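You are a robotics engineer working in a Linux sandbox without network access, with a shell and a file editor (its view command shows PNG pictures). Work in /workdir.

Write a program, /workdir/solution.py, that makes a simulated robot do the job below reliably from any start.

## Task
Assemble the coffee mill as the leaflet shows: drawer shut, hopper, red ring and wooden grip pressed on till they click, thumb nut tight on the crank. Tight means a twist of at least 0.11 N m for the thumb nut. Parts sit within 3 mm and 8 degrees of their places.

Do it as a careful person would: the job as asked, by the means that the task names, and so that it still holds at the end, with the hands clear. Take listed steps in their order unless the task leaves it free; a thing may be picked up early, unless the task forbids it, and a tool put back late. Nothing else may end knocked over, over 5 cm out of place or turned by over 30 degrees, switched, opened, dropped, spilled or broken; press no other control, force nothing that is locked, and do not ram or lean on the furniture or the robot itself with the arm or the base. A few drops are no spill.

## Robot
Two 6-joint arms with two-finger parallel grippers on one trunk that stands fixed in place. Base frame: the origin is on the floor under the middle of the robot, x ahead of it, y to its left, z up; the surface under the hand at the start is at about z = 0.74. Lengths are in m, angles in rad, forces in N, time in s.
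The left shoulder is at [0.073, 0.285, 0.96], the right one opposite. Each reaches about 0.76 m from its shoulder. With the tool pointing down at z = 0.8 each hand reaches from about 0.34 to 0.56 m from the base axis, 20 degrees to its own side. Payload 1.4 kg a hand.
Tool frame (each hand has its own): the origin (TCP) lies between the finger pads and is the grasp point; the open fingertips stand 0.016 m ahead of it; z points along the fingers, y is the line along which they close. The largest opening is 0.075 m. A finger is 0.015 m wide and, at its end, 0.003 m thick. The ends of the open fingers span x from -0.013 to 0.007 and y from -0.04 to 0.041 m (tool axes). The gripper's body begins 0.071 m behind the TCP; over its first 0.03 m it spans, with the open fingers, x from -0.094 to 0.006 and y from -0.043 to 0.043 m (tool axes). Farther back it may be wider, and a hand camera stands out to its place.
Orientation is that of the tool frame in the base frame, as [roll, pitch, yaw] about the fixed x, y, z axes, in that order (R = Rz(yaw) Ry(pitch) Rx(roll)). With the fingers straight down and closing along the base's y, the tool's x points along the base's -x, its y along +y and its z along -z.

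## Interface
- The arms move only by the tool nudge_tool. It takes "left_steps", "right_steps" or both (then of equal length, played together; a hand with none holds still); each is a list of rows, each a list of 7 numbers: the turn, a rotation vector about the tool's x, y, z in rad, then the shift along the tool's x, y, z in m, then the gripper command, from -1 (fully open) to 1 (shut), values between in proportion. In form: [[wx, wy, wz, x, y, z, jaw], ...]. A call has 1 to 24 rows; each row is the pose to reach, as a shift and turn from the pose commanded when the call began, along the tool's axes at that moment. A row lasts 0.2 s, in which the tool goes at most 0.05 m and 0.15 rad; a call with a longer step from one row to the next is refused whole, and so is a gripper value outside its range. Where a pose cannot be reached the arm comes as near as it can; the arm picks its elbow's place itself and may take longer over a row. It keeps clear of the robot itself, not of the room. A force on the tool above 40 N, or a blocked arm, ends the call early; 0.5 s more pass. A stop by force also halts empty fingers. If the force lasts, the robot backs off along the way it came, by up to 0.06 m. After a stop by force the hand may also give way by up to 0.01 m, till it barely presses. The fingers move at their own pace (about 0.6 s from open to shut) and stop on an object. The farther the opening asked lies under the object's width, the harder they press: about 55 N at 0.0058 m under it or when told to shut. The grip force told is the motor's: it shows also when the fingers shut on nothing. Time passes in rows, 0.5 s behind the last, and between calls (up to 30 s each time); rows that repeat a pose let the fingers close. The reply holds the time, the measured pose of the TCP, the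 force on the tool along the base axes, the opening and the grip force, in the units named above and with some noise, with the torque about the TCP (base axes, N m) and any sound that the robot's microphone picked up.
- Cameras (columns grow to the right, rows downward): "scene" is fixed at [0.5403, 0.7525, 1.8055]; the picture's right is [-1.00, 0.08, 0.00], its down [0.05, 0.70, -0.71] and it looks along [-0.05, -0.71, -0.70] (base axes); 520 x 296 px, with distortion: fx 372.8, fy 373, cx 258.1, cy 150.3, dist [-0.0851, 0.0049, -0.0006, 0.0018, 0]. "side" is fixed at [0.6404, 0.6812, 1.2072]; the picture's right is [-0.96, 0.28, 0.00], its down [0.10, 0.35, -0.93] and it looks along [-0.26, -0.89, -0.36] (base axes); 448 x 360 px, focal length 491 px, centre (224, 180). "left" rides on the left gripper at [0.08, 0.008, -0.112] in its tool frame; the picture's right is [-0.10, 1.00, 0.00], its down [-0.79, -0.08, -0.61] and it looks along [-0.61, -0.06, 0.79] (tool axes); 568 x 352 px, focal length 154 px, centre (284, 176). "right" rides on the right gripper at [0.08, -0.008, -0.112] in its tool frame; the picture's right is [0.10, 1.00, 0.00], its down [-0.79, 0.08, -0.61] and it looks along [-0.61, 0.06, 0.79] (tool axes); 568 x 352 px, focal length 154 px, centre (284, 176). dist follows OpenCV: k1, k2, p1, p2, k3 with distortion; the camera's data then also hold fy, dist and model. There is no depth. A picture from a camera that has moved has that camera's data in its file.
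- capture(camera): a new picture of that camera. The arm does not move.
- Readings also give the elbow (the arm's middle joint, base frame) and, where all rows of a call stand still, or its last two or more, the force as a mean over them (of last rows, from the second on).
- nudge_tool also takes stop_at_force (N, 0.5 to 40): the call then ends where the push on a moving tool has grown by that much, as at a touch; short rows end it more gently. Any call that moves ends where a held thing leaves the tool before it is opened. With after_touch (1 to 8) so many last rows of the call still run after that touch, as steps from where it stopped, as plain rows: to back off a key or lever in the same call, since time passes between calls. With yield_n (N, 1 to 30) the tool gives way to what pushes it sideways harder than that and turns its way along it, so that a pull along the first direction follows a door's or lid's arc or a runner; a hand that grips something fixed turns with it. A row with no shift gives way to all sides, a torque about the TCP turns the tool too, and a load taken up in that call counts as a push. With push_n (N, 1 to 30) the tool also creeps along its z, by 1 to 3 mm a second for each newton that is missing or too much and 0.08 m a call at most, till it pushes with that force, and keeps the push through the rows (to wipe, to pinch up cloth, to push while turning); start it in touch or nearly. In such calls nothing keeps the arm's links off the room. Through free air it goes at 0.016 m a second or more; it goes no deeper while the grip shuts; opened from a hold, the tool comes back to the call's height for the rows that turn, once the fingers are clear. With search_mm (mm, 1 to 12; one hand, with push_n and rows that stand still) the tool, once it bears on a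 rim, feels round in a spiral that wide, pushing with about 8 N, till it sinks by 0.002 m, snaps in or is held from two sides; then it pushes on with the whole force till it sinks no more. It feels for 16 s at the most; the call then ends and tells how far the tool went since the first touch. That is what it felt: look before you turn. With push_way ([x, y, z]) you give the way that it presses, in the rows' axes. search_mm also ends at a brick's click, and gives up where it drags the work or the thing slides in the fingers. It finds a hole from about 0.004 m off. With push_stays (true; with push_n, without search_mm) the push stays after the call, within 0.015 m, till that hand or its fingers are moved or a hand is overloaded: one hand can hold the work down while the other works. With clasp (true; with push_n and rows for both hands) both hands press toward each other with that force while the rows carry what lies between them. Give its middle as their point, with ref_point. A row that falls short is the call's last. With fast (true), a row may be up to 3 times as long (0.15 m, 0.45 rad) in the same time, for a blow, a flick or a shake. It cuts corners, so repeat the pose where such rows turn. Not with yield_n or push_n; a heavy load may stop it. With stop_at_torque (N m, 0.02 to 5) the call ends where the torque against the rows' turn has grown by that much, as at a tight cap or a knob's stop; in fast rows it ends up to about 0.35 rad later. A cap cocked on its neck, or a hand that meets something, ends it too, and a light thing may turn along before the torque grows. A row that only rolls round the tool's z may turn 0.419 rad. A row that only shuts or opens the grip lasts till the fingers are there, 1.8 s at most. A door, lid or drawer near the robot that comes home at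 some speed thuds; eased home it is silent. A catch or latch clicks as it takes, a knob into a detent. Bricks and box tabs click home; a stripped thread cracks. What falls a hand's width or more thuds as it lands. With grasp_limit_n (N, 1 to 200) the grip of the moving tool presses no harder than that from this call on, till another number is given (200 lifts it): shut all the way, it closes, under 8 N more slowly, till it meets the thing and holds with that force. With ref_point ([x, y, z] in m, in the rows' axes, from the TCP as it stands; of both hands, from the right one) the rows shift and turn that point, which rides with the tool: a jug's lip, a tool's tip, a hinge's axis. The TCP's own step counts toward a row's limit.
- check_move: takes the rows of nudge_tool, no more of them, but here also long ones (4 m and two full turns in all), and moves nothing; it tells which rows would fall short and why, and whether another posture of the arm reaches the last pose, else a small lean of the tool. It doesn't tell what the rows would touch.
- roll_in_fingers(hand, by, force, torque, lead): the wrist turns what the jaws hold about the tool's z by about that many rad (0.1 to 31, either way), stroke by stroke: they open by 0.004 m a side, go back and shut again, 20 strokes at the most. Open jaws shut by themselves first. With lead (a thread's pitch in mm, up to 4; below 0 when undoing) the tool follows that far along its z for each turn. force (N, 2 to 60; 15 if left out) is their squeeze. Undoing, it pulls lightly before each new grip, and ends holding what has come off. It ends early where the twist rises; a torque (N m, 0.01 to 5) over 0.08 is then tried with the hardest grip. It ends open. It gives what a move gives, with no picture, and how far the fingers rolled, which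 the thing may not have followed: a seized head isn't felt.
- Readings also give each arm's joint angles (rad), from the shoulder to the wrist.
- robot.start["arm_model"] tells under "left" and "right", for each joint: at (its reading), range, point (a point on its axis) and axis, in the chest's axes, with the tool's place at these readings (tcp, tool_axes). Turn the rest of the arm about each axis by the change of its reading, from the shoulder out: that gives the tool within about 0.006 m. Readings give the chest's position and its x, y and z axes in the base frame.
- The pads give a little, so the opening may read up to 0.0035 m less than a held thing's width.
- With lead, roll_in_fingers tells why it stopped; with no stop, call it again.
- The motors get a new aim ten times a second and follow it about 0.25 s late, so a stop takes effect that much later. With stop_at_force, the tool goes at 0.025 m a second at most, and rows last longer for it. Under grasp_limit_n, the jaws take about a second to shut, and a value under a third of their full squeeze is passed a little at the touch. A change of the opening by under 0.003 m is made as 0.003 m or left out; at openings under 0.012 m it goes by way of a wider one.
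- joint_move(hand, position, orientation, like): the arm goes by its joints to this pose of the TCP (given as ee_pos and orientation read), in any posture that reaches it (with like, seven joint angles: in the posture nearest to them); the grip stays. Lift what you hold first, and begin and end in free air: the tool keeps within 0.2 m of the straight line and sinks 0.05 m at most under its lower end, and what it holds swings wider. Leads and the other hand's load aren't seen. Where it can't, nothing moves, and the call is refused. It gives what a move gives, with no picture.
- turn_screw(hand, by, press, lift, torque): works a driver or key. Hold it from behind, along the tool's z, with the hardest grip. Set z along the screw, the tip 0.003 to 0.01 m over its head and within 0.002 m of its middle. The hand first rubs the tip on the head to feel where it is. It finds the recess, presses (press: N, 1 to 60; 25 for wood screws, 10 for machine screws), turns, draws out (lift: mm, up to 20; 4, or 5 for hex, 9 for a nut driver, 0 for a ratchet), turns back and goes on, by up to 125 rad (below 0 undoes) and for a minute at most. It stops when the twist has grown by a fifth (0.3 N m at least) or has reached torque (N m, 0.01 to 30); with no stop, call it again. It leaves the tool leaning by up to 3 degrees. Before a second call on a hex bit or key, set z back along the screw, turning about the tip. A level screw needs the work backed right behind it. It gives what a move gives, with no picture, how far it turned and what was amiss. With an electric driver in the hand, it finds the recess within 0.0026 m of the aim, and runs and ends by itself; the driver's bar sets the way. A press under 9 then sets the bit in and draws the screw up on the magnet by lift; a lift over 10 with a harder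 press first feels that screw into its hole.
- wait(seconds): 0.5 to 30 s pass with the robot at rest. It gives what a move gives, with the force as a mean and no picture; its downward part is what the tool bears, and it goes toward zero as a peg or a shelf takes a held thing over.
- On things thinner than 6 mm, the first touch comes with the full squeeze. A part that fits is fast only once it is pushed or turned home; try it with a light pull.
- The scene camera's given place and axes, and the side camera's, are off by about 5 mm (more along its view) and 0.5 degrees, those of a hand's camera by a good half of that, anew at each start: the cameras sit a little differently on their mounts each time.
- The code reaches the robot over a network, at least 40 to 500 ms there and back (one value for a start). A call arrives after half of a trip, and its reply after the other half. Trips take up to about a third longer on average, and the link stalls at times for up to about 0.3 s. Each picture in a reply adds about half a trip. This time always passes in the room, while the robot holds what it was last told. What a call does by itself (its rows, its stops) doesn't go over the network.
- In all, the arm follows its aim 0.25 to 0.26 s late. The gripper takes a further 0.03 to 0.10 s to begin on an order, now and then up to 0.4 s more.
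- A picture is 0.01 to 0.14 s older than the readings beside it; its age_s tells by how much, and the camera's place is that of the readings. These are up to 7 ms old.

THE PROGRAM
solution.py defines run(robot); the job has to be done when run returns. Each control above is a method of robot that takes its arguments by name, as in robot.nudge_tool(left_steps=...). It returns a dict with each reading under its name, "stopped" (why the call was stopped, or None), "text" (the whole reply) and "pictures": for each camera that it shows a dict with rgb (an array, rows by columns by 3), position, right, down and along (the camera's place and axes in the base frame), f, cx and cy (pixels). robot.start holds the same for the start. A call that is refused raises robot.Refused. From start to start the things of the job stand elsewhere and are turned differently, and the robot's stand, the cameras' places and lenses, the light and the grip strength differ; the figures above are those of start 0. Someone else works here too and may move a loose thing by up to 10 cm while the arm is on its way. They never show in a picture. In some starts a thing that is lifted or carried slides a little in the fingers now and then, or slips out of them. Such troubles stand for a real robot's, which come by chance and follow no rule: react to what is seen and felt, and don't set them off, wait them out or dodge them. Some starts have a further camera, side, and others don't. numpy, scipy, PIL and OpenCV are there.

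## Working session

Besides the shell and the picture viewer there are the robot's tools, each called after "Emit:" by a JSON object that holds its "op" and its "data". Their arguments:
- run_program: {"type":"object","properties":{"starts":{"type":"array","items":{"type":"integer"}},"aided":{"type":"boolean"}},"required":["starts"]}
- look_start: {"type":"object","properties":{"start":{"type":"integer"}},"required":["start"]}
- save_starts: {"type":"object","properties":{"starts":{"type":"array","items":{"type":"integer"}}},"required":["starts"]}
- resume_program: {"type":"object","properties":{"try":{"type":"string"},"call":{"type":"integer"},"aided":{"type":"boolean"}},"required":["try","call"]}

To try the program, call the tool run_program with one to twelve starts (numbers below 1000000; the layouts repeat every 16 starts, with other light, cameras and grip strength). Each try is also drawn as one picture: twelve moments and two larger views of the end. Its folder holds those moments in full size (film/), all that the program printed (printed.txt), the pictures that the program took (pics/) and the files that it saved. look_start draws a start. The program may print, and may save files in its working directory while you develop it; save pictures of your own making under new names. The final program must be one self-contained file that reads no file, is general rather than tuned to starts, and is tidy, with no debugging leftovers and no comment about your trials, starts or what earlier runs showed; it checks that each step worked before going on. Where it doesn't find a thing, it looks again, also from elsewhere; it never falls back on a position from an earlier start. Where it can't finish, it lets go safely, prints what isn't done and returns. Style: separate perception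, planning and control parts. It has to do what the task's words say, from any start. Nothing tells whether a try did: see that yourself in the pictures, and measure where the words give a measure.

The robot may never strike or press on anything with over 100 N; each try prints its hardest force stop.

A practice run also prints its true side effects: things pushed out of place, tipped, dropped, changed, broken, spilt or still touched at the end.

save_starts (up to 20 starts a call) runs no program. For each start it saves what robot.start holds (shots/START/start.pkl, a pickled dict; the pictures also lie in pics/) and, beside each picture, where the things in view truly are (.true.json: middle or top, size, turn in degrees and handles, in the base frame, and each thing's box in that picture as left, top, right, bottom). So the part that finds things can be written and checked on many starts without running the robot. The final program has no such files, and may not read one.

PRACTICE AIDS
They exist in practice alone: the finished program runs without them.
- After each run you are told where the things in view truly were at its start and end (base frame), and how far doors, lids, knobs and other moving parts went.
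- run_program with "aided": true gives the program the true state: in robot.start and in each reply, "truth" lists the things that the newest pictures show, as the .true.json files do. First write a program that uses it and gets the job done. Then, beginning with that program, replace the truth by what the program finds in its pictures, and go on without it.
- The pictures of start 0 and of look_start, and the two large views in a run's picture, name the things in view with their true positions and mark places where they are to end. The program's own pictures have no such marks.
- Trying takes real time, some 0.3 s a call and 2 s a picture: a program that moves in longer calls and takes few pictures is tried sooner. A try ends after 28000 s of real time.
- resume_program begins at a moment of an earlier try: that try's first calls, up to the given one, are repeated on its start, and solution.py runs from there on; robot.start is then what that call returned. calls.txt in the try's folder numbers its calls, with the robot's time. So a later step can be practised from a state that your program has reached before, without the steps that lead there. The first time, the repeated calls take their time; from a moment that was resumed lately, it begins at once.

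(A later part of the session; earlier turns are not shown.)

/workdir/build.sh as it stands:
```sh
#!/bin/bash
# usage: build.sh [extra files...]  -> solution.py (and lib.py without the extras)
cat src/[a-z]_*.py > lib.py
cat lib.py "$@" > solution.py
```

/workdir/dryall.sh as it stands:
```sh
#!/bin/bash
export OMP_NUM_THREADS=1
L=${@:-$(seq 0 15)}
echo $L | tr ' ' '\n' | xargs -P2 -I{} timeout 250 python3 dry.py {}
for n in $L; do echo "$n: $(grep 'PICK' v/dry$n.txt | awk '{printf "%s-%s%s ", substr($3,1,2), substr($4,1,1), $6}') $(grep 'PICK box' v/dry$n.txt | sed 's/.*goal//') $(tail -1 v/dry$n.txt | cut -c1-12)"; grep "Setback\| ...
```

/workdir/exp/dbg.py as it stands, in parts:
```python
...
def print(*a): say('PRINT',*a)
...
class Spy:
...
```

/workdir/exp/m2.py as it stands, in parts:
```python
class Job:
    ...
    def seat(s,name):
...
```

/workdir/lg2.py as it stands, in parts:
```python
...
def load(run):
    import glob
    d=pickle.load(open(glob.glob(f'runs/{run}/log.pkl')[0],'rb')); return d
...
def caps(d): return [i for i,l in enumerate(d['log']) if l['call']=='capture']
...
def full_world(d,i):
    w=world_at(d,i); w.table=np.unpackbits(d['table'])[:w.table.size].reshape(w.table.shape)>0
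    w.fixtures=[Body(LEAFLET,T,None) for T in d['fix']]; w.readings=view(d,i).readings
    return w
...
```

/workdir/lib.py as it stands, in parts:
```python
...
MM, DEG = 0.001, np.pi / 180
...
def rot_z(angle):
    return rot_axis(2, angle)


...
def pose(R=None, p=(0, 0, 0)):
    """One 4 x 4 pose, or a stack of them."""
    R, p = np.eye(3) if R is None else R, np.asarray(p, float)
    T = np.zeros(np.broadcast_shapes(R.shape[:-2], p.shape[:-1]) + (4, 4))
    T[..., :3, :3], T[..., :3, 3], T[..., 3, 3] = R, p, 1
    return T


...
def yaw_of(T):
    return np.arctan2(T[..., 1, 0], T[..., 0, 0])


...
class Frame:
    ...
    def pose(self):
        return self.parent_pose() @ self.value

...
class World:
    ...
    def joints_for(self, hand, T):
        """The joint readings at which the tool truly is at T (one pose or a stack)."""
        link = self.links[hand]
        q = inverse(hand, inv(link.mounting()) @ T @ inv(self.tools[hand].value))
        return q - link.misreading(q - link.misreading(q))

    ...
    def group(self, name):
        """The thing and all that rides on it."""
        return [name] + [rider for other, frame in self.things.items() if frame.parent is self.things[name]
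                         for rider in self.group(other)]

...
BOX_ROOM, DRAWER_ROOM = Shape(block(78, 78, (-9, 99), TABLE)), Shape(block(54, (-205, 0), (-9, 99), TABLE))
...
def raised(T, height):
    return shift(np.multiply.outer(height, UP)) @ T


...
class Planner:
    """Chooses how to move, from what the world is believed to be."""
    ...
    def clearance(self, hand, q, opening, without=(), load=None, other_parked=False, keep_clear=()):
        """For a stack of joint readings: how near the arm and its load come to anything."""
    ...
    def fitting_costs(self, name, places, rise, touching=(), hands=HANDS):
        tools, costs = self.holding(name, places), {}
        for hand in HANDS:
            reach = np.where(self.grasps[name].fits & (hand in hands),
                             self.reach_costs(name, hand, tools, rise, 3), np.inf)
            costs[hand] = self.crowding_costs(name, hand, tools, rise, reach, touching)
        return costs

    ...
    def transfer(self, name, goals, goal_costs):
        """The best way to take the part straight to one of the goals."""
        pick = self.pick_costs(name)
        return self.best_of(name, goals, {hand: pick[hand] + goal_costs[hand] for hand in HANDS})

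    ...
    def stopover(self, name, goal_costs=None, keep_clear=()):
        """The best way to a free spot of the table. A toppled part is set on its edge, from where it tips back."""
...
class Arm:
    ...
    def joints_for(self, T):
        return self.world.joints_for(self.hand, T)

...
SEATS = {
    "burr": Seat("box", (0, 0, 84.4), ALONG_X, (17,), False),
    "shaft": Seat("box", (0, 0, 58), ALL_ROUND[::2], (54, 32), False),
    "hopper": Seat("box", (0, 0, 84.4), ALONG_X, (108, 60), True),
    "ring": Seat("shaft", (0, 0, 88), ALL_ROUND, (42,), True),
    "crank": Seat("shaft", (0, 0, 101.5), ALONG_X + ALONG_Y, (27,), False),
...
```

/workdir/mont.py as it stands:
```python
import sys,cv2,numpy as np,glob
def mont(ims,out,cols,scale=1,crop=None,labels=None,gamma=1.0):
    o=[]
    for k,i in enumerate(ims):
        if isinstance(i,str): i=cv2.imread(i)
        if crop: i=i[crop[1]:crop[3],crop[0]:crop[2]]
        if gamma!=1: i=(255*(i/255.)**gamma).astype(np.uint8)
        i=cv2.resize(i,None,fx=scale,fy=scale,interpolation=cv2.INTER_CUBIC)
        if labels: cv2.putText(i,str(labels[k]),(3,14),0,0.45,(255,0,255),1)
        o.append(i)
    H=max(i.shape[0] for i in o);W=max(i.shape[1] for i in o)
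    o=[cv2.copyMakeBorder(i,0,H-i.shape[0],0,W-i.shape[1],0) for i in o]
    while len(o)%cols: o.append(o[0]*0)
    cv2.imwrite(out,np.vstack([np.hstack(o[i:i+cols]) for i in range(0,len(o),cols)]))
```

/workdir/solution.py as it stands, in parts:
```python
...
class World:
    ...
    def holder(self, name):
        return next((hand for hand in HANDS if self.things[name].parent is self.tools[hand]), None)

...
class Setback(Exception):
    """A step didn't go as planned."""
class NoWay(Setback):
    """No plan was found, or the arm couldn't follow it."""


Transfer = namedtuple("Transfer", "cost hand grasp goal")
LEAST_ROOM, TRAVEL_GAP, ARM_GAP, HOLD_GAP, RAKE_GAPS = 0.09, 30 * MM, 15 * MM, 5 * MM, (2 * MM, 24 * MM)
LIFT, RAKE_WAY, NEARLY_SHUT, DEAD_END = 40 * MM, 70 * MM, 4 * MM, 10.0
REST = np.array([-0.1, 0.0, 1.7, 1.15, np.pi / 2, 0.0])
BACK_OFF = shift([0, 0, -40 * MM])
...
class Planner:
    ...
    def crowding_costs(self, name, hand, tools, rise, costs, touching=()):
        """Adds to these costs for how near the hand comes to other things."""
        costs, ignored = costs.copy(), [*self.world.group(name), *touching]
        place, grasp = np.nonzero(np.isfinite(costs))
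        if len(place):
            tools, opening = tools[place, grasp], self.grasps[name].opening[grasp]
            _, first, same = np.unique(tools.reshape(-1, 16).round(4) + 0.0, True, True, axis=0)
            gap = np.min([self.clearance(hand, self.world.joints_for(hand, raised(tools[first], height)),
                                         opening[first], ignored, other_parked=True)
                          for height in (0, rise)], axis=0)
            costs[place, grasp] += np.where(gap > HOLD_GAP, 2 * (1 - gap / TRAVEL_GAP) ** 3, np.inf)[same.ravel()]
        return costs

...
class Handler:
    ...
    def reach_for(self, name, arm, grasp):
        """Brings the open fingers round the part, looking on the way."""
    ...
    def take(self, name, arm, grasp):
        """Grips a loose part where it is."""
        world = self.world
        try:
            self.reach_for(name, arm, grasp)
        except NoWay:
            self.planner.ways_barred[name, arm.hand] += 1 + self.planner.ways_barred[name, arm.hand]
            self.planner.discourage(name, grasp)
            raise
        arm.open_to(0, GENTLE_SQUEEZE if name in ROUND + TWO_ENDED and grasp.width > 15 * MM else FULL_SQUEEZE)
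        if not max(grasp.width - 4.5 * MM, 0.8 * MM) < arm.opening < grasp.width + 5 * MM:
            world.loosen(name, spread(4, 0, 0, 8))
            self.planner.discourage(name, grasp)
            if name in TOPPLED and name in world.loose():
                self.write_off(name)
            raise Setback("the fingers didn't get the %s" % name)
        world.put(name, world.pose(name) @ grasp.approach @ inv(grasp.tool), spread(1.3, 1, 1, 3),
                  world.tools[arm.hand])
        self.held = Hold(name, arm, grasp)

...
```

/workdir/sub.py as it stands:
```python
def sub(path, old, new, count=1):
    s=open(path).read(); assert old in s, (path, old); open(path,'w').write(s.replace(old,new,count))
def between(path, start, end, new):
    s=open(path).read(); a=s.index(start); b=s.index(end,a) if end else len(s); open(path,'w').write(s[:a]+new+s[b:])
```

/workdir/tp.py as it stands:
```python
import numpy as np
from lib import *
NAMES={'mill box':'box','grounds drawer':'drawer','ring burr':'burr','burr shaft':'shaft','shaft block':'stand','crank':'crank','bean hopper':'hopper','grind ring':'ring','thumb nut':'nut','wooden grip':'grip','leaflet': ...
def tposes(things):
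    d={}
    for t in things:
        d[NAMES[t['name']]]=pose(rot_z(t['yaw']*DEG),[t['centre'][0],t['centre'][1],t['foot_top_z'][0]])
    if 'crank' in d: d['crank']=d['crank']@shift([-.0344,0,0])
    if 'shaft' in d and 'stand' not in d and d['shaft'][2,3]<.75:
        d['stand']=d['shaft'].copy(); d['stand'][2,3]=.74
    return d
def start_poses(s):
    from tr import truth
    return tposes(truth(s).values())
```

```bash
cd /workdir && cat src/f_control.py; cat dry.py; cat exp/dbg.py
```

```text
# ======================================================================================
# Control
# ======================================================================================

STIFFNESS = np.array([80.0, 80, 80, 10, 10, 10])
FRICTION_LAG = np.array([0.005, 0.015, 0.008, 0.009, 0.007, 0.006])
SHAKE = FRICTION_LAG * [1, 1, -1, -1, -1, 1]
ROW_SHIFT, ROW_TURN, ROWS_PER_CALL = 0.048, 0.145, 24
GENTLE_SQUEEZE, FULL_SQUEEZE = 15, 200


class Arm:
    """Drives one arm by joint vectors. The joints are springs with dry friction."""

    def __init__(self, robot, world, hand, arms):
        self.robot, self.world, self.hand, self.arms = robot, world, hand, arms
        self.aim = self.q
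        self.droop = np.zeros(6)
        self.jaw, self.squeeze, self.load = -1.0, FULL_SQUEEZE, 0.0
        self.heard, self.heard_a_pop = "", False

    @property
    def q(self):
        return self.world.links[self.hand].q

    @property
    def tool(self):
        return self.world.tool(self.hand)

    @property
    def opening(self):
        return self.world.opening[self.hand]

    def joints_for(self, T):
        return self.world.joints_for(self.hand, T)

    def rows_between(self, start, end, pace):
        step = difference(forward(self.hand, end), forward(self.hand, start))
        if norm(step[:3]) < pace * ROW_SHIFT and norm(step[3:]) < pace * ROW_TURN:
            return [end]
        return self.rows_between(start, (start + end) / 2, pace) + self.rows_between((start + end) / 2, end, pace)

    def play(self, aims, fast=False):
        """Commands these joint vectors, one to a row."""
        aims = [self.aim, *within_limits(np.array(aims), 0.06)]
        aims = [q for pair in zip(aims, aims[1:]) for q in self.rows_between(*pair, 3 if fast else 1)]
        for batch in batches(aims, ROWS_PER_CALL):
            steps = inv(forward(self.hand, self.aim)) @ forward(self.hand, batch)
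            rows = np.c_[rot_log(steps[:, :3, :3]), steps[:, :3, 3], np.full(len(batch), self.jaw)].round(9)
            reply = self.robot.nudge_tool(**{self.hand + "_steps": rows.tolist()}, fast=fast,
                                          grasp_limit_n=self.squeeze)
            self.world.take_readings(reply)
            self.heard += reply["text"]
            self.heard_a_pop |= "pop" in reply["text"]
            self.aim = batch[-1]
            if reply["stopped"]:
                for arm in self.arms.values():
                    arm.aim = arm.q
                raise Setback(reply["stopped"])
            if "out of reach" in reply["text"]:
                self.world.take_readings(self.robot.wait(seconds=1.5))
                self.aim = self.aims_for(self.q)
                raise NoWay("the %s arm fell short" % self.hand)

    def set_jaw(self, width, squeeze=FULL_SQUEEZE):
        self.jaw, self.squeeze = 1 - 2 * min(width / FULL_OPENING, 1), squeeze

    def open_to(self, width, squeeze=FULL_SQUEEZE):
        self.set_jaw(width, squeeze)
        self.play([self.aim] * 2)

    def strain(self, q, force):
        """How far the aims have to lie beyond the joints for the tool to push with this force."""
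        work = forward(self.hand, q[..., None, :] + 1e-6 * np.eye(7, 6, -1))[..., :3, 3] @ force
        return (work[..., 1:] - work[..., :1]) * 1e6 / STIFFNESS

    def aims_for(self, q):
        return q + self.droop + self.strain(q, self.load * UP)

    def follow(self, waypoints, step):
        ends = [self.q, *waypoints]
        self.play(self.aims_for(np.vstack([joint_line(self.hand, a, b, step) for a, b in zip(ends, ends[1:])]
                                          + ends[-1:])))

    def leading_aims(self, tools, force=0 * UP):
        """Aims that take the tool through these poses: each is ahead of its joint by the lag of friction."""
        q, leads = self.joints_for(np.array(tools)), [0]
        for step in np.diff(np.vstack([self.q, q]), axis=0):
            leads.append(np.clip(leads[-1] + 2 * step, -0.8 * FRICTION_LAG, 0.8 * FRICTION_LAG))
        return self.aims_for(q) + leads[1:] + self.strain(q, force)

    def slide(self, T, step=8 * MM, force=0 * UP):
        """Moves the tool along a straight line."""
        way = difference(T, self.tool)
        parts = np.linspace(0, 1, int(max(norm(way[:3]), 0.1 * norm(way[3:])) / step) + 2)[1:]
        self.play(self.leading_aims([twisted(self.tool, part * way) for part in parts], force))

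    def push(self, q, force):
        """Builds up a force on what the tool touches with the joints at q."""
        self.play(np.linspace(self.aim, self.aims_for(q) + self.strain(q, force), 5)[1:])

    def press_home(self):
        """Presses down, harder and harder, till it clicks; tells whether it did."""
        q, height = self.q, self.tool[2, 3]
        for force in range(4, 37, 4):
            if "snap" not in self.heard and self.tool[2, 3] > height - 9 * MM:
                self.push(q, -force * UP)
        self.push(q, -2 * UP)
        return "snap" in self.heard

    def bear(self, load):
        """Takes up a weight, or gives it over, without moving."""
        self.load = load
        self.push(self.q, 0 * UP)

    def settle(self, T, tolerance, tries=4):
        """Shakes the joints out of their friction till the tool rests at T; tells how far off it is."""
        q = self.joints_for(T)
        for _ in range(tries):
            if self.miss(T) < tolerance:
                break
            fading = np.r_[np.linspace(1.6, 0.5, 14) * (-1) ** np.arange(14), 0]
            self.play(self.aims_for(q) + fading[:, None] * SHAKE)
            self.droop = np.clip(self.droop + 0.6 * (q - self.q), -0.03, 0.03)
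        return self.miss(T)

    def miss(self, T):
        return norm(difference(T, self.tool) * [1, 1, 0.7, 0.05, 0.05, 0.05])

import sys,pickle,numpy as np
import solution as S
from tp import start_poses
class Fake:
    Refused=RuntimeError
    def __init__(s,n):
        s.start=pickle.load(open(f'shots/{n%16}/start.pkl','rb')); s.state={k:v for k,v in s.start.items() if k!='pictures'}; s.state.update(text='',stopped=None)
        s.cmd={h:S.read_pose(s.start,h) for h in S.HANDS}; s.width=.02
    def nudge_tool(s,**k):
        for h in S.HANDS:
            if h+'_steps' in k:
                r=k[h+'_steps'][-1]; T=s.cmd[h]=s.cmd[h]@S.pose(S.rot_exp(r[:3]),r[3:6])
                s.state.update({h+'_ee_pos':T[:3,3],h+'_orientation':S.Rotation.from_matrix(T[:3,:3]).as_euler('xyz'),h+'_grip_width':.0375*(1-r[6]) if r[6]<1 else s.width})
        return dict(s.state)
n=int(sys.argv[1]); fake=Fake(n)
def stock(s,*a):
    w=s.world
    for nm,T in start_poses(n%16).items():
        if nm in S.SHAPES: w.put(nm,T,S.spread(1,1,1,1))
    w.put('shaft',w.pose('shaft'),S.spread(1,1,1,1),w.things['stand'])
    import os
    f=f'v/world{n%16+16}.pkl'
    if os.path.exists(f):
        d=pickle.load(open(f,'rb')); w.table=d['table']; w.fixtures=[S.Body(S.LEAFLET,T,None) for T in d['fix']]
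S.Lookout.mend_spin=lambda *a:False; S.Lookout.take_stock=stock; S.Lookout.shoot=lambda *a:[]; S.Lookout.look=lambda *a:[]; S.STIFFNESS*=1e4; S.FRICTION_LAG*=1e-3
S.hook(S.Handler,'pick',before=lambda s,nm,p:setattr(fake,'width',p.grasp.width))
S.hook(S.Assembly,'shut_drawer',before=lambda s:setattr(fake,'width',0))
S.Wrench.twist=lambda s:1
def fc(s,dr=(0,)):
    T=s.world.pose('crank'); d=(s.backstop-T)[:2,3]; a=np.arctan2(d[1],d[0])+(.2 if s.other.hand=='left' else .37)
    if 'grip' in s.world.group('box'): a=S.yaw_of(s.world.pose('box'))
    s.world.put('crank',S.pose(S.rot_z(a)@S.rot_y(dr[-1]),T[:3,3]),np.ones(6),s.world.things['box']); s.handler.lookout.matches={'crank':1}; return a
S.Arm.press_home=lambda s:True
def pb(s,t,*a): fake.width=t; s.other.heard='snap'
S.hook(S.Wrench,'pinch',before=pb)
S.Wrench.find_crank=fc
S._out.append(open(f'v/dry{n}.txt','w')); S.Spy.dump=lambda s:S.say('cpu',S.time.process_time())
S.run(fake)


# ---------------------------------------------------------------- development shim
import pickle, builtins, time, traceback, copy
np.set_printoptions(precision=1, suppress=True, linewidth=200)
NAMES={'mill box':'box','grounds drawer':'drawer','ring burr':'burr','burr shaft':'shaft','shaft block':'stand','crank':'crank','bean hopper':'hopper','grind ring':'ring','thumb nut':'nut','wooden grip':'grip','leaflet':'leaflet'}
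PER={'stand':90,'hopper':180,'burr':180,'ring':1,'nut':1,'grip':1,'shaft':90}
_out=[]
def say(*a):
    if not _out: _out.append(open('out.txt','w'))
    builtins.print('%3d'%len(Spy.log),*a,file=_out[0],flush=True)
def print(*a): say('PRINT',*a)
def extra_text(r):
    return ' / '.join(l for l in r['text'].split('\n') if not l.startswith(('time','left_','right_','chest','taken','left joints allow','right joints allow')))
class Abort(BaseException): pass
class Spy:
    t0=None; limit=1300
    log=[]; truth={}; world=None; handler=None
    def __init__(s,robot):
        Spy.t0=time.time()
        try:
            import signal
            def stop(*a): raise Abort('alarm')
            signal.signal(signal.SIGALRM,stop); signal.alarm(4800)
        except Exception as e: say('no alarm',e)
        s.robot=robot; s.start=robot.start; s.Refused=robot.Refused; s.note(robot.start)
    def note(s,r):
        for t in r.get('truth') or []: Spy.truth[NAMES.get(t['name'],t['name'])]=t
    def __getattr__(s,name):
        def call(**k):
            if len(Spy.log)>Spy.limit or time.time()-Spy.t0>4500: raise Abort('budget')
            r=getattr(s.robot,name)(**k); s.note(r)
            e={a:b for a,b in r.items() if a!='pictures'}
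            e['pictures']={c:{**p,'rgb':cv2.imencode('.png',p['rgb'])[1]} for c,p in (r.get('pictures') or {}).items()}
            Spy.log.append(dict(call=name,args=k,reply=e,world=snapshot() if name=='capture' else None))
            if extra_text(r): say('   >>',extra_text(r)[:300])
            return r
        return call
    def dump(s):
        say('wall %.0f cpu %.0f'%(time.time()-Spy.t0,time.process_time()))
        w=Spy.world
        pickle.dump(dict(start=dict(s.start),log=Spy.log,table=np.packbits(w.table),fix=[b.pose for b in w.fixtures],marks=MARKS),open('log.pkl','wb'))
MARKS={}
def snapshot():
    w=Spy.world
    return None if w is None else dict(frames=[(None if f.parent is None else w.frames.index(f.parent),f.value) for f in w.frames],cov=w.cov.copy(),known=set(w.known),q={h:w.links[h].q for h in HANDS},opening=dict(w.opening))
def versus(name):
    world=Spy.world
    if name not in Spy.truth: return name
    t=Spy.truth[name]; T=world.pose(name); c=apply(T,SHAPES[name].middle)
    return '%s e-t %s yaw %.0f tilt %.0f/%s foot %.0f'%(name,(c-t['centre'])*1e3,wrap(yaw_of(T)-t['yaw']*DEG,PER.get(name,360)*DEG)/DEG,lean_of(T)/DEG,t['tilt'],(t['foot_top_z'][0]-TABLE_Z)*1e3)
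def describe(name,p):
    T=p.goal@p.grasp.tool
    return f"{name} {p.hand} cost {p.cost:.1f} tilt {np.degrees(np.arctan2(-T[2,0],-T[2,2])):.0f} width {p.grasp.width*1e3:.0f} from {Spy.world.pose(name)[:2,3]*1e3} goal {p.goal[:3,3]*1e3} yaw {np.degrees(yaw_of(p.goal)):.0f}"
def hook(cls,method,before=None,after=None):
    f=getattr(cls,method)
    def g(s,*a,**k):
        if before: before(s,*a)
        r=f(s,*a,**k)
        if after: after(s,r,*a)
        return r
    setattr(cls,method,g)
def tru():
    t=Spy.truth
    if 'nut' not in t or 'shaft' not in t: return ''
    return 'nutz %.0f c %.0f s-c %.0f n-s %.0f tilt %s box %s %s'%(t['nut']['foot_top_z'][0]*1e3-740,t['crank']['yaw'],wrap(t['shaft']['yaw']-t['crank']['yaw'],90),wrap(t['nut']['yaw']-t['shaft']['yaw'],360),t['crank']['tilt'],t['box']['centre'][:2],t['box']['yaw'])
def verdict():
    t=Spy.truth
    if len(t)<9: return ''
    b=t['box']; R=rot_z(b['yaw']*DEG); o=[]
    for n in ('drawer','burr','shaft','hopper','ring','crank','nut','grip'):
        p=(np.array(t[n]['centre'])-b['centre'])@R*1e3
        o.append('%s %.0f,%.0f,%.0f/%.0f/%s'%(n[:2],p[0],p[1],t[n]['foot_top_z'][0]*1e3-740,wrap(t[n]['yaw']-b['yaw'],PER.get(n,360)),t[n]['tilt']))
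    return ' '.join(o)
def _init(s,r,*a): Spy.world=s.world; Spy.handler=s
hook(Handler,'__init__',after=_init)
def _look(s,r,*c):
    bad=' '.join('%s %.2f'%(k,v) for k,v in s.matches.items() if v<.55)
    if bad: say('  look',*c,bad)
hook(Lookout,'look',after=_look)
hook(Lookout,'try_find',after=lambda s,r,n,v,f: say('  find','%.2f col %.2f'%(r,f.score),len(v),versus(n)) if f.score and (len(Spy.log)>45 or r<.7) else None)
_sc=[]
hook(Finder,'outline_scores',after=lambda s,r,n,v,p: len(p)==1 and _sc.append('%d:%d'%(round(lean_of(p[0])/DEG),r[0])))
hook(Lookout,'reconsider',before=lambda *a: _sc.clear(),after=lambda s,r,n,v: say('  flip [%s]'%' '.join(_sc),versus(n)))
hook(Lookout,'take_stock',after=lambda s,r,v: say('STOCK missing',s.world.missing(),len(s.world.fixtures),'box yaw',versus('box')))
hook(Handler,'pick',before=lambda s,n,p: say('PICK',describe(n,p)),after=lambda s,r,n,p: say('  lifted w %.1f'%(s.held.arm.opening*1e3),versus(n)))
hook(Handler,'align',after=lambda s,r,target,*a: say('  aligned',difference(s.world.pose(s.held.name),target())[:3]*1e3,versus(s.held.name),versus('box')[:26]))
hook(Handler,'insert',after=lambda s,r,*a: say('  inserted left %.1f'%(r*1e3),versus(s.held.name)))
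hook(Handler,'let_sink',after=lambda s,r: say('  SUNK',versus(s.held.name)))
hook(Assembly,'check_seated',after=lambda s,r,n: say('SEATED',versus(n),'match %.2f'%s.handler.lookout.matches.get(n,-1),s.offset(n,'box',0)*1e3))
hook(Assembly,'shut_drawer',after=lambda s,r: say('SHUT',versus('drawer'),s.offset('drawer','box',DRAWER_HOME)*1e3))
hook(Wrench,'twist',after=lambda s,r: say('    twist %.3f Mz %.2f'%(0,r),tru(),'oz %.1f F %.0f'%((s.other.tool[2,3]-s.hub()[2])*1e3,s.world.readings[s.other.hand+'_wrist_force'][2])))
hook(Wrench,'find_crank',after=lambda s,r,*a: say('    crank %.1f'%(yaw_of(s.world.pose('crank'))/DEG),tru(),versus('crank')))
for m in ('catch_crank','run_down','tighten','let_go_of_crank','pinch','turn_crank','take_crank','look_for_crank'): hook(Wrench,m,after=lambda s,r,*a,m=m: say(' ',m,*((s.arm.hand,'w %.1f'%(s.other.opening*1e3)) if hasattr(s,'arm') else ()),tru()))
_attempt=attempt
def attempt(handler,name,*a):
    MARKS[name]=dict(snapshot(),call=len(Spy.log),arms={h:(a.aim,a.droop,a.jaw) for h,a in handler.arms.items()})
    if name==STOP_AT: raise Abort('stop at')
    return _attempt(handler,name,*a)
STOP_AT=None
_run=run
def run(robot):
    spy=Spy(robot)
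    try: _run(spy)
    except BaseException: say(traceback.format_exc())
    say('VERDICT',verdict()); spy.dump()
```

```bash
cd /workdir && python t53.py; grep -n -i "blocked\|stopped" runs/055_start100/calls.txt | head; grep -n "FINGER_SECTIONS" -A6 src/b_shapes.py | head -70
```

```text
304 tcp-ring [ 4.3 -1.5 64.9] tilt 25 q [ 32.9  22.9 119.1  20.2  68.2 -54.5] [] rim in tool [-84.5  29.9 -40.2] hopper 0.83
307 tcp-ring [ 1.4  3.6 46.2] tilt 28 q [ 32.1  25.7 121.7  14.2  64.2 -54.8] ['fR-hopper 3.3'] rim in tool [-91.2  30.5 -52.6] hopper 0.88
319 tcp-ring [-10.    2.   56.2] tilt 23 q [ 35.   24.  119.9  20.2  69.1 -53.3] ['fL-hopper 11.8', 'fR-hopper 5.5'] rim in tool [-83.4  16.5 -51.3] hopper 0.66
323 tcp-ring [-11.2  15.5  47.3] tilt 31 q [ 33.   26.1 121.8  14.5  60.7 -55.5] ['fL-hopper 10.4', 'fR-hopper 3.5', 'palm-hopper 11.3'] rim in tool [-83.1  16.3 -52.9] hopper 0.61
335 tcp-ring [-12.2  -4.7  53.7] tilt 22 q [ 34.5  23.7 121.1  19.6  70.  -52.8] ['fR-hopper 4.7'] rim in tool [-89.5  17.3 -52.5] hopper 0.37
338 tcp-ring [-14.    9.7  41.9] tilt 30 q [ 32.5  26.8 122.   15.1  60.7 -56.1] ['fL-hopper 11.4', 'fR-hopper 1.8', 'palm-hopper 8.9'] rim in tool [-90.1  14.8 -55.6] hopper 0.87
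350 tcp-ring [-7.9  0.9 55.9] tilt 23 q [ 34.6  23.9 120.2  19.6  69.5 -53.1] ['fR-hopper 6.7'] rim in tool [-84.5  20.4 -51.3] hopper 0.53
353 tcp-ring [-9.4 14.6 46.6] tilt 31 q [ 32.7  26.3 121.4  14.8  60.8 -55.7] ['fL-hopper 11.3', 'fR-hopper 4.0'] rim in tool [-84.   18.  -53.2] hopper 0.58
365 tcp-ring [ -8.1 -11.8  42.1] tilt 20 q [ 34.3  25.1 121.8  17.7  72.  -52.4] ['fR-hopper 5.9', 'palm-hopper 3.8'] rim in tool [-98.1  21.6 -64. ] hopper 0.17
368 tcp-ring [ -3.2 -12.4  17.7] tilt 22 q [ 33.   29.3 123.   11.7  70.3 -53.7] [] rim in tool [-109.4   25.9  -83.8] hopper -1.00
95:FINGER_SECTIONS = [(16, 5.5, -3, 0.4, 3.1), (0, 5.9, -13.7, -0.4, 5.3), (-20, 7.4, -31.3, 0.8, 9.6),
96-                   (-42, 6.7, -48.8, 1.7, 19.8), (-58, 8.3, -76, 2.3, 24.3)]
97-
98-
99-def finger_shape(side):
100:    rims = [[(x, side * y, z) for x in (front, back) for y in ys] for z, front, back, *ys in FINGER_SECTIONS]
101-    return Shape(*[Hull(a + b, FINGER) for a, b in zip(rims, rims[1:])],
102-                 block((-93, 7), (side * 3, side * 24), (-70, -57), ROBOT))
103-
104-
105-FINGERS = {side: finger_shape(side) for side in (-1, 1)}
106-PALM = Shape(block((-96, 2), 46, (-94, -66), ROBOT), drum(33, (-200, -94), ROBOT, (-44, 0, 0)),
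```

```bash
cd /workdir && cat hd.py && cat > t54.py <<'EOF'
from lg2 import *
np.set_printoptions(precision=1,suppress=True)
import time
d=load('056_start100'); i=max(k for k in caps(d) if k<d['marks']['fit the ring']['call']); w=full_world(d,i)
P=Planner(w); seat=SEATS['ring']
goals=w.pose('shaft')@pose(rot_z(np.array(seat.turns)*DEG),np.array(seat.point)*MM)
t=time.time()
costs=P.fitting_costs('ring',goals,56*MM,w.group('box'))
plan=P.transfer('ring',goals,costs); det=P.stopover('ring',costs,[(BOX_ROOM,w.pose('box'))])
print('t',time.time()-t)
for p in (plan,det):
    T=w.pose('ring')@p.grasp.approach
    hs=np.arange(0,.041,.004)
    g=P.clearance(p.hand,w.joints_for(p.hand,raised(T,hs)),p.grasp.opening,['ring'],other_parked=True)
    print(p.hand,'cost %.2f'%p.cost,'tilt %.0f'%np.degrees(np.arctan2(-T[2,0],-T[2,2])),'yaw %.0f'%np.degrees(yaw_of(T)),g*1e3)
EOF
python t54.py
```

```text
import sys; sys.path.insert(0,'/workdir')
from sub import *
A,B,C,D,E,F,G,H=['/workdir/src/'+n+'.py' for n in 'a_geometry b_shapes c_tracking d_finding e_planning f_control g_handling h_assembly'.split()]
t 8.296468257904053
right cost 0.95 tilt 24 yaw -90 [11.2  9.6  8.6  7.   5.4  3.9  5.1  3.5  5.8  9.5 13.1]
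right cost 0.78 tilt 36 yaw -90 [26.1 24.8 23.7 21.4 22.  19.6 20.9 24.2 27.4 30.  30. ]
```

```bash
cd /workdir && python - <<'EOF'
from hd import *
sub(E,"""                          for height in (0, rise)], axis=0)""","""                          for height in np.linspace(0, rise, 4)], axis=0)""")
sub(E,'''        """Adds to these costs for how near the hand comes to other things."""''','''        """Adds to these costs for how near the hand comes to other things on its way down."""''')
sub(E,'''    """No plan was found, or the arm couldn't follow it."""

''','''    """No plan was found, or the arm couldn't follow it."""


class Stopped(Setback):
    """The robot has ended a move early."""

''')
sub(F,'''raise Setback(reply["stopped"])''','''raise Stopped(reply["stopped"])''')
sub(G,'''            self.reach_for(name, arm, grasp)
        except NoWay:''','''            self.reach_for(name, arm, grasp)
        except (NoWay, Stopped):''')
EOF
./build.sh && python t54.py; cp v/final_055.py solution.py; mkdir -p v/dry055 && cp v/dry?.txt v/dry??.txt v/dry055/; grep -rn "blocked" runs/055_start100/printed.txt
```

```text
t 10.094773054122925
left cost 1.09 tilt 6 yaw 60 [ 7.4  6.   6.8  7.6  8.6  9.7 10.2 11.5 12.9 14.  14.9]
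right cost 0.82 tilt 36 yaw -90 [26.1 24.8 23.7 21.4 22.  19.6 20.9 24.2 27.4 30.  30. ]
2:Setback in trying to fit the ring: stopped in row 2 (right hand): the arm was blocked (hand on something outside); the commanded pose is now the measured one
3:Setback in trying to fit the ring: stopped in row 2 (right hand): the arm was blocked (hand on something outside); the commanded pose is now the measured one
4:Setback in trying to fit the ring: stopped in row 2 (right hand): the arm was blocked (hand on something outside); the commanded pose is now the measured one
5:Setback in trying to fit the ring: stopped in row 2 (right hand): the arm was blocked (hand on something outside); the commanded pose is now the measured one
```

```bash
cd /workdir && python - <<'EOF'
s=open('exp/dbg.py').read()
if 'def pick_gap' not in s:
    s=s.replace("def describe(name,p):","""def pick_gap(name,p):
    w=Spy.world
    if w.holder(name): return 99
    T=raised(w.pose(name)@p.grasp.approach,np.arange(0,.041,.004))
    return Spy.handler.planner.clearance(p.hand,w.joints_for(p.hand,T),p.grasp.opening,w.group(name),other_parked=True).min()*1e3
def describe(name,p):""").replace("width {p.grasp.width*1e3:.0f} from","width {p.grasp.width*1e3:.0f} gap {pick_gap(name,p):.0f} from")
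    open('exp/dbg.py','w').write(s)
EOF
./build.sh exp/dbg.py; time ./dryall.sh 0 1 2 3 4 5 6 7; cp v/final_055.py solution.py
```

```text
0: bo-r0.4 dr-r1.6 dr-l0.5 bu-l1.0 bu-l0.0 sh-r2.9 ho-r0.9 ri-r0.1 cr-r0.2 nu-r0.6 gr-r0.0   [300. -25. 740.] yaw 165 256 cpu 29.5
1: bo-l0.3 dr-l2.1 dr-r0.3 bu-l0.1 sh-l0.0 ho-l2.4 ho-r0.3 ri-l0.8 ri-l0.0 cr-r0.2 nu-r0.8 gr-l0.1   [300.   0. 740.] yaw 45 274 cpu 34.5
2: bo-r0.6 dr-l2.0 dr-r0.2 bu-l0.0 sh-l0.7 ho-r0.4 ri-l0.0 cr-l0.1 nu-r1.1 gr-r1.0 gr-l1.2 gr-l0.0   [300. -25. 740.] yaw 15 263 cpu 51.1
      1 PRINT Setback in trying to put the grip on: no free path for the right arm
3: bo-l0.7 dr-l1.6 dr-r1.1 bu-l0.2 sh-l0.4 ho-r8.2 ho-r0.0 ri-l0.0 cr-l0.9 cr-l0.1 nu-r0.8 nu-r0.4 gr-r0.0   [300. -50. 740.] yaw 30 288 cpu 42.1
4: bo-l0.9 dr-l0.3 bu-l0.0 sh-l0.7 ho-r1.8 ho-r0.5 ri-l1.0 cr-r0.3 nu-r4.7 nu-l0.7 gr-r1.4 gr-r0.0   [320.  25. 740.] yaw 180 264 cpu 44.1
5: bu-l0.5 bo-l0.6 dr-l0.8 bu-l0.1 sh-l0.0 ho-r2.7 ho-l0.4 ri-l0.5 ri-l0.0 cr-r0.3 nu-r0.7 gr-r0.1   [300.   0. 740.] yaw 165 269 cpu 48.2
6: bo-r1.3 dr-l0.6 bu-l1.5 sh-l1.9 ho-r1.6 ho-r0.1 ri-r0.0 cr-r0.8 nu-r1.1 nu-l0.6 gr-r0.0   [300.  75. 740.] yaw 60 251 cpu 40.5
7: bo-r0.5   [320. -25. 740.] yaw 135  38 cpu 7.31
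      1 PRINT Setback in trying to shut the drawer: no grasp for the drawer where it was
      1 ibuteError: 'bool' object has no attribute 'astype'
real	2m43.998s
user	4m49.946s
sys	0m8.514s
```

```bash
cd /workdir && ./build.sh exp/dbg.py; time ./dryall.sh 8 9 10 11 12 13 14 15; cp v/final_055.py solution.py; for n in $(seq 0 15); do echo "$n: $(grep PICK v/dry$n.txt | awk '{printf "%s%s ", substr($3,1,2), $12}')"; done; tail -30 v/dry7.txt | cut -c1-200
```

```text
8: cr-r0.5 bo-l0.4 dr-l0.1 bu-l0.0 sh-l1.6 ho-l0.7 ri-l0.0 cr-r0.0 nu-r1.0 nu-r0.7 gr-r0.1   [300.   0. 740.] yaw 120 258 cpu 36.1
9: bo-l1.0 dr-l1.1 dr-l0.5 bu-l1.1 bu-r0.1 sh-l0.0 ho-r1.2 ho-l0.2 ri-l1.2 cr-r1.7 nu-r1.2 nu-l0.4 gr-r0.0   [300.  75. 740.] yaw 135 286 cpu 49.5
10: bo-r0.4 dr-l0.9 bu-l0.0 sh-l0.1 ho-r0.7 ri-r0.0 cr-r0.2 nu-r0.7 gr-r0.1   [300.   0. 740.] yaw 165 224 cpu 27.2
11: bo-l0.4 dr-l1.9 dr-l0.4 bu-l0.2 sh-l0.0 ho-r0.9 ri-r1.2 ri-r0.0 cr-r0.2 nu-r0.7 gr-r0.1   [300.   0. 740.] yaw 165 248 cpu 29.2
12: bo-r0.6 dr-l2.0 dr-l0.2 bu-l0.0 sh-l0.7 ho-r0.5 ri-r0.0 cr-l0.4 nu-r1.3 nu-l0.6 gr-r1.3 gr-r0.0   [300.  25. 740.] yaw 105 257 cpu 37.2
13: bo-l0.8 dr-l1.3 dr-r0.4 bu-l0.1 sh-l1.2 ho-l3.0 ho-l1.1 ri-r0.7 ri-r0.0 cr-l0.4 nu-r0.7 gr-r1.1 gr-l1.6 gr-l0.0   [300. -50. 740.] yaw 60 285 cpu 57.6
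      1 PRINT Setback in trying to put the grip on: no free path for the right arm
14: ri-r0.3 bo-l0.4 dr-l0.9 dr-l0.3 bu-l0.1 sh-l0.7 ho-r1.7 ho-l0.5 ri-r0.0 cr-r0.1 nu-r0.7 gr-l0.1   [300.   0. 740.] yaw 150 272 cpu 41.7
15: bo-r0.5 dr-r1.2 dr-l0.0 bu-r2.7 bu-l0.0 sh-r4.8 ho-r0.7 ri-r0.0 cr-r0.0 nu-r0.7 gr-r0.1   [300.   0. 740.] yaw 165 259 cpu 35.5
0: bo30 dr30 dr30 bu22 bu30 sh30 ho30 ri21 cr21 nu30 gr30 
1: bo30 dr30 dr30 bu30 sh30 ho30 ho30 ri22 ri30 cr24 nu30 gr19 
2: bo30 dr30 dr30 bu30 sh30 ho30 ri30 cr30 nu13 gr13 gr17 gr30 
3: bo30 dr30 dr16 bu30 sh30 ho30 ho30 ri30 cr23 cr30 nu30 nu30 gr30 
4: bo30 dr30 bu30 sh30 ho30 ho30 ri8 cr30 nu7 nu30 gr9 gr30 
5: bu30 bo30 dr30 bu29 sh30 ho30 ho30 ri30 ri30 cr30 nu30 gr22 
6: bo30 dr30 bu30 sh30 ho30 ho30 ri30 cr15 nu30 nu30 gr30 
7: bo30 
8: cr30 bo30 dr30 bu30 sh30 ho30 ri30 cr30 nu30 nu30 gr30 
9: bo30 dr29 dr25 bu22 bu30 sh30 ho30 ho30 ri6 cr13 nu30 nu30 gr30 
10: bo30 dr30 bu30 sh30 ho30 ri30 cr30 nu30 gr30 
11: bo30 dr14 dr30 bu30 sh30 ho30 ri24 ri30 cr30 nu30 gr30 
12: bo30 dr30 dr30 bu28 sh30 ho30 ri30 cr15 nu30 nu30 gr19 gr30 
13: bo30 dr30 dr30 bu30 sh30 ho30 ho30 ri29 ri30 cr20 nu30 gr11 gr12 gr30 
14: ri30 bo30 dr27 dr30 bu30 sh30 ho30 ho19 ri30 cr30 nu28 gr22 
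15: bo30 dr29 dr27 bu10 bu30 sh30 ho30 ri26 cr30 nu30 gr30 
  File "/workdir/solution.py", line 2999, in run
    try: _run(spy)
         ~~~~^^^^^
  File "/workdir/solution.py", line 2884, in run
    while to_do and attempt(handler, *to_do[0], troubles):
                    ~~~~~~~^^^^^^^^^^^^^^^^^^^^^^^^^^^^^^
  File "/workdir/solution.py", line 2994, in attempt
    return _attempt(handler,name,*a)
  File "/workdir/solution.py", line 2857, in attempt
    handler.find_missing()
    ~~~~~~~~~~~~~~~~~~~~^^
  File "/workdir/solution.py", line 2051, in find_missing
    lookout.locate(views, least)
    ~~~~~~~~~~~~~~^^^^^^^^^^^^^^
  File "/workdir/solution.py", line 1367, in locate
    else self.finder.search_all(name, views))
         ~~~~~~~~~~~~~~~~~~~~~~^^^^^^^^^^^^^
  File "/workdir/solution.py", line 1199, in search_all
    return [find for rest in RESTS[name] for find in self.search(name, views, rest)[:each]]
                                                     ~~~~~~~~~~~^^^^^^^^^^^^^^^^^^^
  File "/workdir/solution.py", line 1166, in search
    rough = ranked(best_at(spot, yaws[::2], rests[:1]) for spot, thickness in zip(*self.spots(views))
                                                                                   ~~~~~~~~~~^^^^^^^
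  File "/workdir/solution.py", line 1132, in spots
    thickness = cv2.distanceTransform((taken > 1.5 * bare).astype(np.uint8), cv2.DIST_L2, 5)
                                      ^^^^^^^^^^^^^^^^^^^^^^^^^^^
AttributeError: 'bool' object has no attribute 'astype'

 38 VERDICT 
 38 cpu 7.314288184
real	2m54.222s
user	5m6.757s
sys	0m8.674s
```

```bash
cd /workdir && python - <<'EOF'
from hd import *
sub(E,"2 * (1 - gap / TRAVEL_GAP) ** 3","8 * (1 - gap / TRAVEL_GAP) ** 5")
EOF
./build.sh exp/dbg.py; python t54.py;  time ./dryall.sh 0 1 2 3 4 5 6 8 9 10 11 12 13 14 15; cp v/final_055.py solution.py; for n in $(seq 0 15); do echo "$n: $(grep PICK v/dry$n.txt | awk '{printf "%s%s ", substr($3,1,2), $12}')"; done
```

```text
t 10.308958768844604
right cost 1.51 tilt 30 yaw -90 [11.8 13.7 15.7 14.8 12.8 13.8 11.8 12.9 16.4 19.8 23.3]
right cost 0.79 tilt 36 yaw -90 [26.1 24.8 23.7 21.4 22.  19.6 20.9 24.2 27.4 30.  30. ]
0: bo-r0.4 dr-r1.6 dr-l0.5 bu-l1.0 bu-l0.0 sh-r2.9 ho-r0.9 ri-r0.1 cr-r0.2 nu-r0.6 gr-r0.0   [300. -25. 740.] yaw 165 256 cpu 28.8
1: bo-l0.3 dr-l2.1 dr-r0.3 bu-l0.1 sh-l0.0 ho-l2.4 ho-r0.3 ri-l0.8 ri-l0.0 cr-r0.2 nu-r0.8 gr-l0.0   [300.   0. 740.] yaw 45 274 cpu 33.2
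2: bo-r0.6 dr-l2.0 dr-r0.2 bu-l0.0 sh-l0.7 ho-r0.4 ri-l0.0 cr-l0.1 nu-r1.2 gr-r1.1 gr-l1.1 gr-l0.0   [300. -25. 740.] yaw 15 263 cpu 50.2
      1 PRINT Setback in trying to put the grip on: no free path for the right arm
3: bo-l0.7 dr-l1.6 dr-r1.0 bu-l0.2 sh-l0.4 ho-r8.2 ho-r0.0 ri-l0.0 cr-l0.9 cr-l0.1 nu-r0.8 nu-r0.4 gr-r0.0   [300. -50. 740.] yaw 30 288 cpu 41.5
4: bo-l0.9 dr-l0.5 bu-l0.0 sh-l0.7 ho-r1.8 ho-r0.5 ri-l1.0 cr-r0.3 nu-r7.2 nu-l0.6 gr-r1.5   [300.  25. 740.] yaw 180 252 cpu 36.9
5: bu-l0.5 bo-l0.6 dr-l0.8 bu-l0.1 sh-l0.0 ho-r2.7 ho-l0.4 ri-l0.5 ri-l0.0 cr-r0.3 nu-r0.7 gr-r0.1   [300.   0. 740.] yaw 165 269 cpu 48.8
6: bo-r1.3 dr-l0.6 bu-l1.5 sh-l1.9 ho-r1.6 ho-r0.1 ri-r0.0 cr-r0.8 nu-r1.1 nu-l0.6 gr-r0.0   [300.  75. 740.] yaw 60 251 cpu 41.1
8: cr-r0.5 bo-l0.4 dr-l0.1 bu-l0.0 sh-l1.6 ho-l0.7 ri-l0.0 cr-r0.0 nu-r1.0 nu-r0.7 gr-r0.1   [300.   0. 740.] yaw 120 258 cpu 37.0
9: bo-l1.0 dr-l1.1 dr-l0.4 bu-l1.1 bu-r0.1 sh-l0.0 ho-r1.2 ho-l0.2 ri-r0.9 ri-r0.0 cr-r1.8 nu-r1.2 nu-l0.7 gr-r0.0   [300.  75. 740.] yaw 135 295 cpu 63.7
10: bo-r0.4 dr-l0.9 bu-l0.0 sh-l0.1 ho-r0.7 ri-r0.0 cr-r0.2 nu-r0.7 gr-r0.1   [300.   0. 740.] yaw 165 224 cpu 26.6
11: bo-l0.4 dr-l1.9 dr-l0.4 bu-l0.2 sh-l0.0 ho-r0.9 ri-r1.2 ri-r0.0 cr-r0.2 nu-r0.7 gr-r0.1   [300.   0. 740.] yaw 165 248 cpu 29.8
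12: bo-r0.6 dr-l2.0 dr-l0.2 bu-l0.0 sh-l0.7 ho-r0.5 ri-r0.0 cr-l0.4 nu-r1.3 nu-l0.6 gr-r1.2 gr-r0.0   [300.  25. 740.] yaw 105 257 cpu 38.5
13: bo-l0.8 dr-l1.3 dr-r0.4 bu-l0.1 sh-l1.2 ho-l3.0 ho-l1.1 ri-r0.7 ri-r0.0 cr-l0.3 nu-r0.7 gr-r1.3 gr-l1.6 gr-l0.0   [300. -50. 740.] yaw 60 286 cpu 56.8
      1 PRINT Setback in trying to put the grip on: no free path for the right arm
14: ri-r0.3 bo-l0.4 dr-l0.9 dr-l0.3 bu-l0.1 sh-l0.7 ho-r1.6 ho-l0.5 ri-r0.0 cr-r0.1 nu-r0.7 gr-l0.1   [300.   0. 740.] yaw 150 272 cpu 41.2
15: bo-r0.5 dr-r1.2 dr-l0.0 bu-r3.5 bu-l0.0 sh-r4.8 ho-r0.7 ri-r0.0 cr-r0.0 nu-r0.7 gr-r0.1   [300.   0. 740.] yaw 165 259 cpu 34.0
0: bo30 dr30 dr30 bu22 bu30 sh30 ho30 ri21 cr21 nu30 gr30 
1: bo30 dr30 dr30 bu30 sh30 ho30 ho30 ri22 ri30 cr24 nu30 gr19 
2: bo30 dr30 dr30 bu30 sh30 ho30 ri30 cr30 nu13 gr13 gr17 gr30 
3: bo30 dr30 dr16 bu30 sh30 ho30 ho30 ri30 cr23 cr30 nu30 nu30 gr30 
4: bo30 dr30 bu30 sh30 ho30 ho30 ri16 cr30 nu7 nu30 gr10 
5: bu30 bo30 dr30 bu29 sh30 ho30 ho30 ri30 ri30 cr30 nu30 gr22 
6: bo30 dr30 bu30 sh30 ho30 ho30 ri30 cr15 nu27 nu30 gr30 
7: bo30 
8: cr30 bo30 dr30 bu30 sh30 ho30 ri30 cr30 nu30 nu30 gr30 
9: bo30 dr29 dr25 bu22 bu30 sh30 ho30 ho30 ri19 ri30 cr13 nu30 nu30 gr30 
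10: bo30 dr30 bu30 sh30 ho30 ri30 cr30 nu30 gr30 
11: bo30 dr14 dr30 bu21 sh30 ho30 ri24 ri30 cr30 nu30 gr30 
12: bo30 dr30 dr30 bu28 sh30 ho30 ri30 cr15 nu30 nu30 gr19 gr30 
13: bo30 dr30 dr30 bu30 sh30 ho30 ho30 ri29 ri30 cr20 nu30 gr11 gr12 gr30 
14: ri23 bo30 dr27 dr30 bu30 sh30 ho30 ho19 ri30 cr30 nu28 gr22 
15: bo30 dr29 dr27 bu10 bu30 sh30 ho30 ri22 cr30 nu30 gr30 
real	5m17.514s
user	9m54.206s
sys	0m16.475s
```

```bash
cd /workdir && ./build.sh && cp solution.py v/final_057.py && rm -rf src_057 && cp -r src src_057 && diff v/final_055.py solution.py; python -m pyflakes solution.py 2>&1 | head; python -c "import solution; print('ok')"; awk 'length>120' solution.py | wc -l
```

```text
1488a1489,1492
> class Stopped(Setback):
>     """The robot has ended a move early."""
> 
> 
1553c1557
<         """Adds to these costs for how near the hand comes to other things."""
---
>         """Adds to these costs for how near the hand comes to other things on its way down."""
1561,1562c1565,1566
<                           for height in (0, rise)], axis=0)
<             costs[place, grasp] += np.where(gap > HOLD_GAP, 2 * (1 - gap / TRAVEL_GAP) ** 3, np.inf)[same.ravel()]
---
>                           for height in np.linspace(0, rise, 4)], axis=0)
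>             costs[place, grasp] += np.where(gap > HOLD_GAP, 8 * (1 - gap / TRAVEL_GAP) ** 5, np.inf)[same.ravel()]
1893c1897
<                 raise Setback(reply["stopped"])
---
>                 raise Stopped(reply["stopped"])
2151c2155
<         except NoWay:
---
>         except (NoWay, Stopped):
python3.13: No module named pyflakes
ok
0
```

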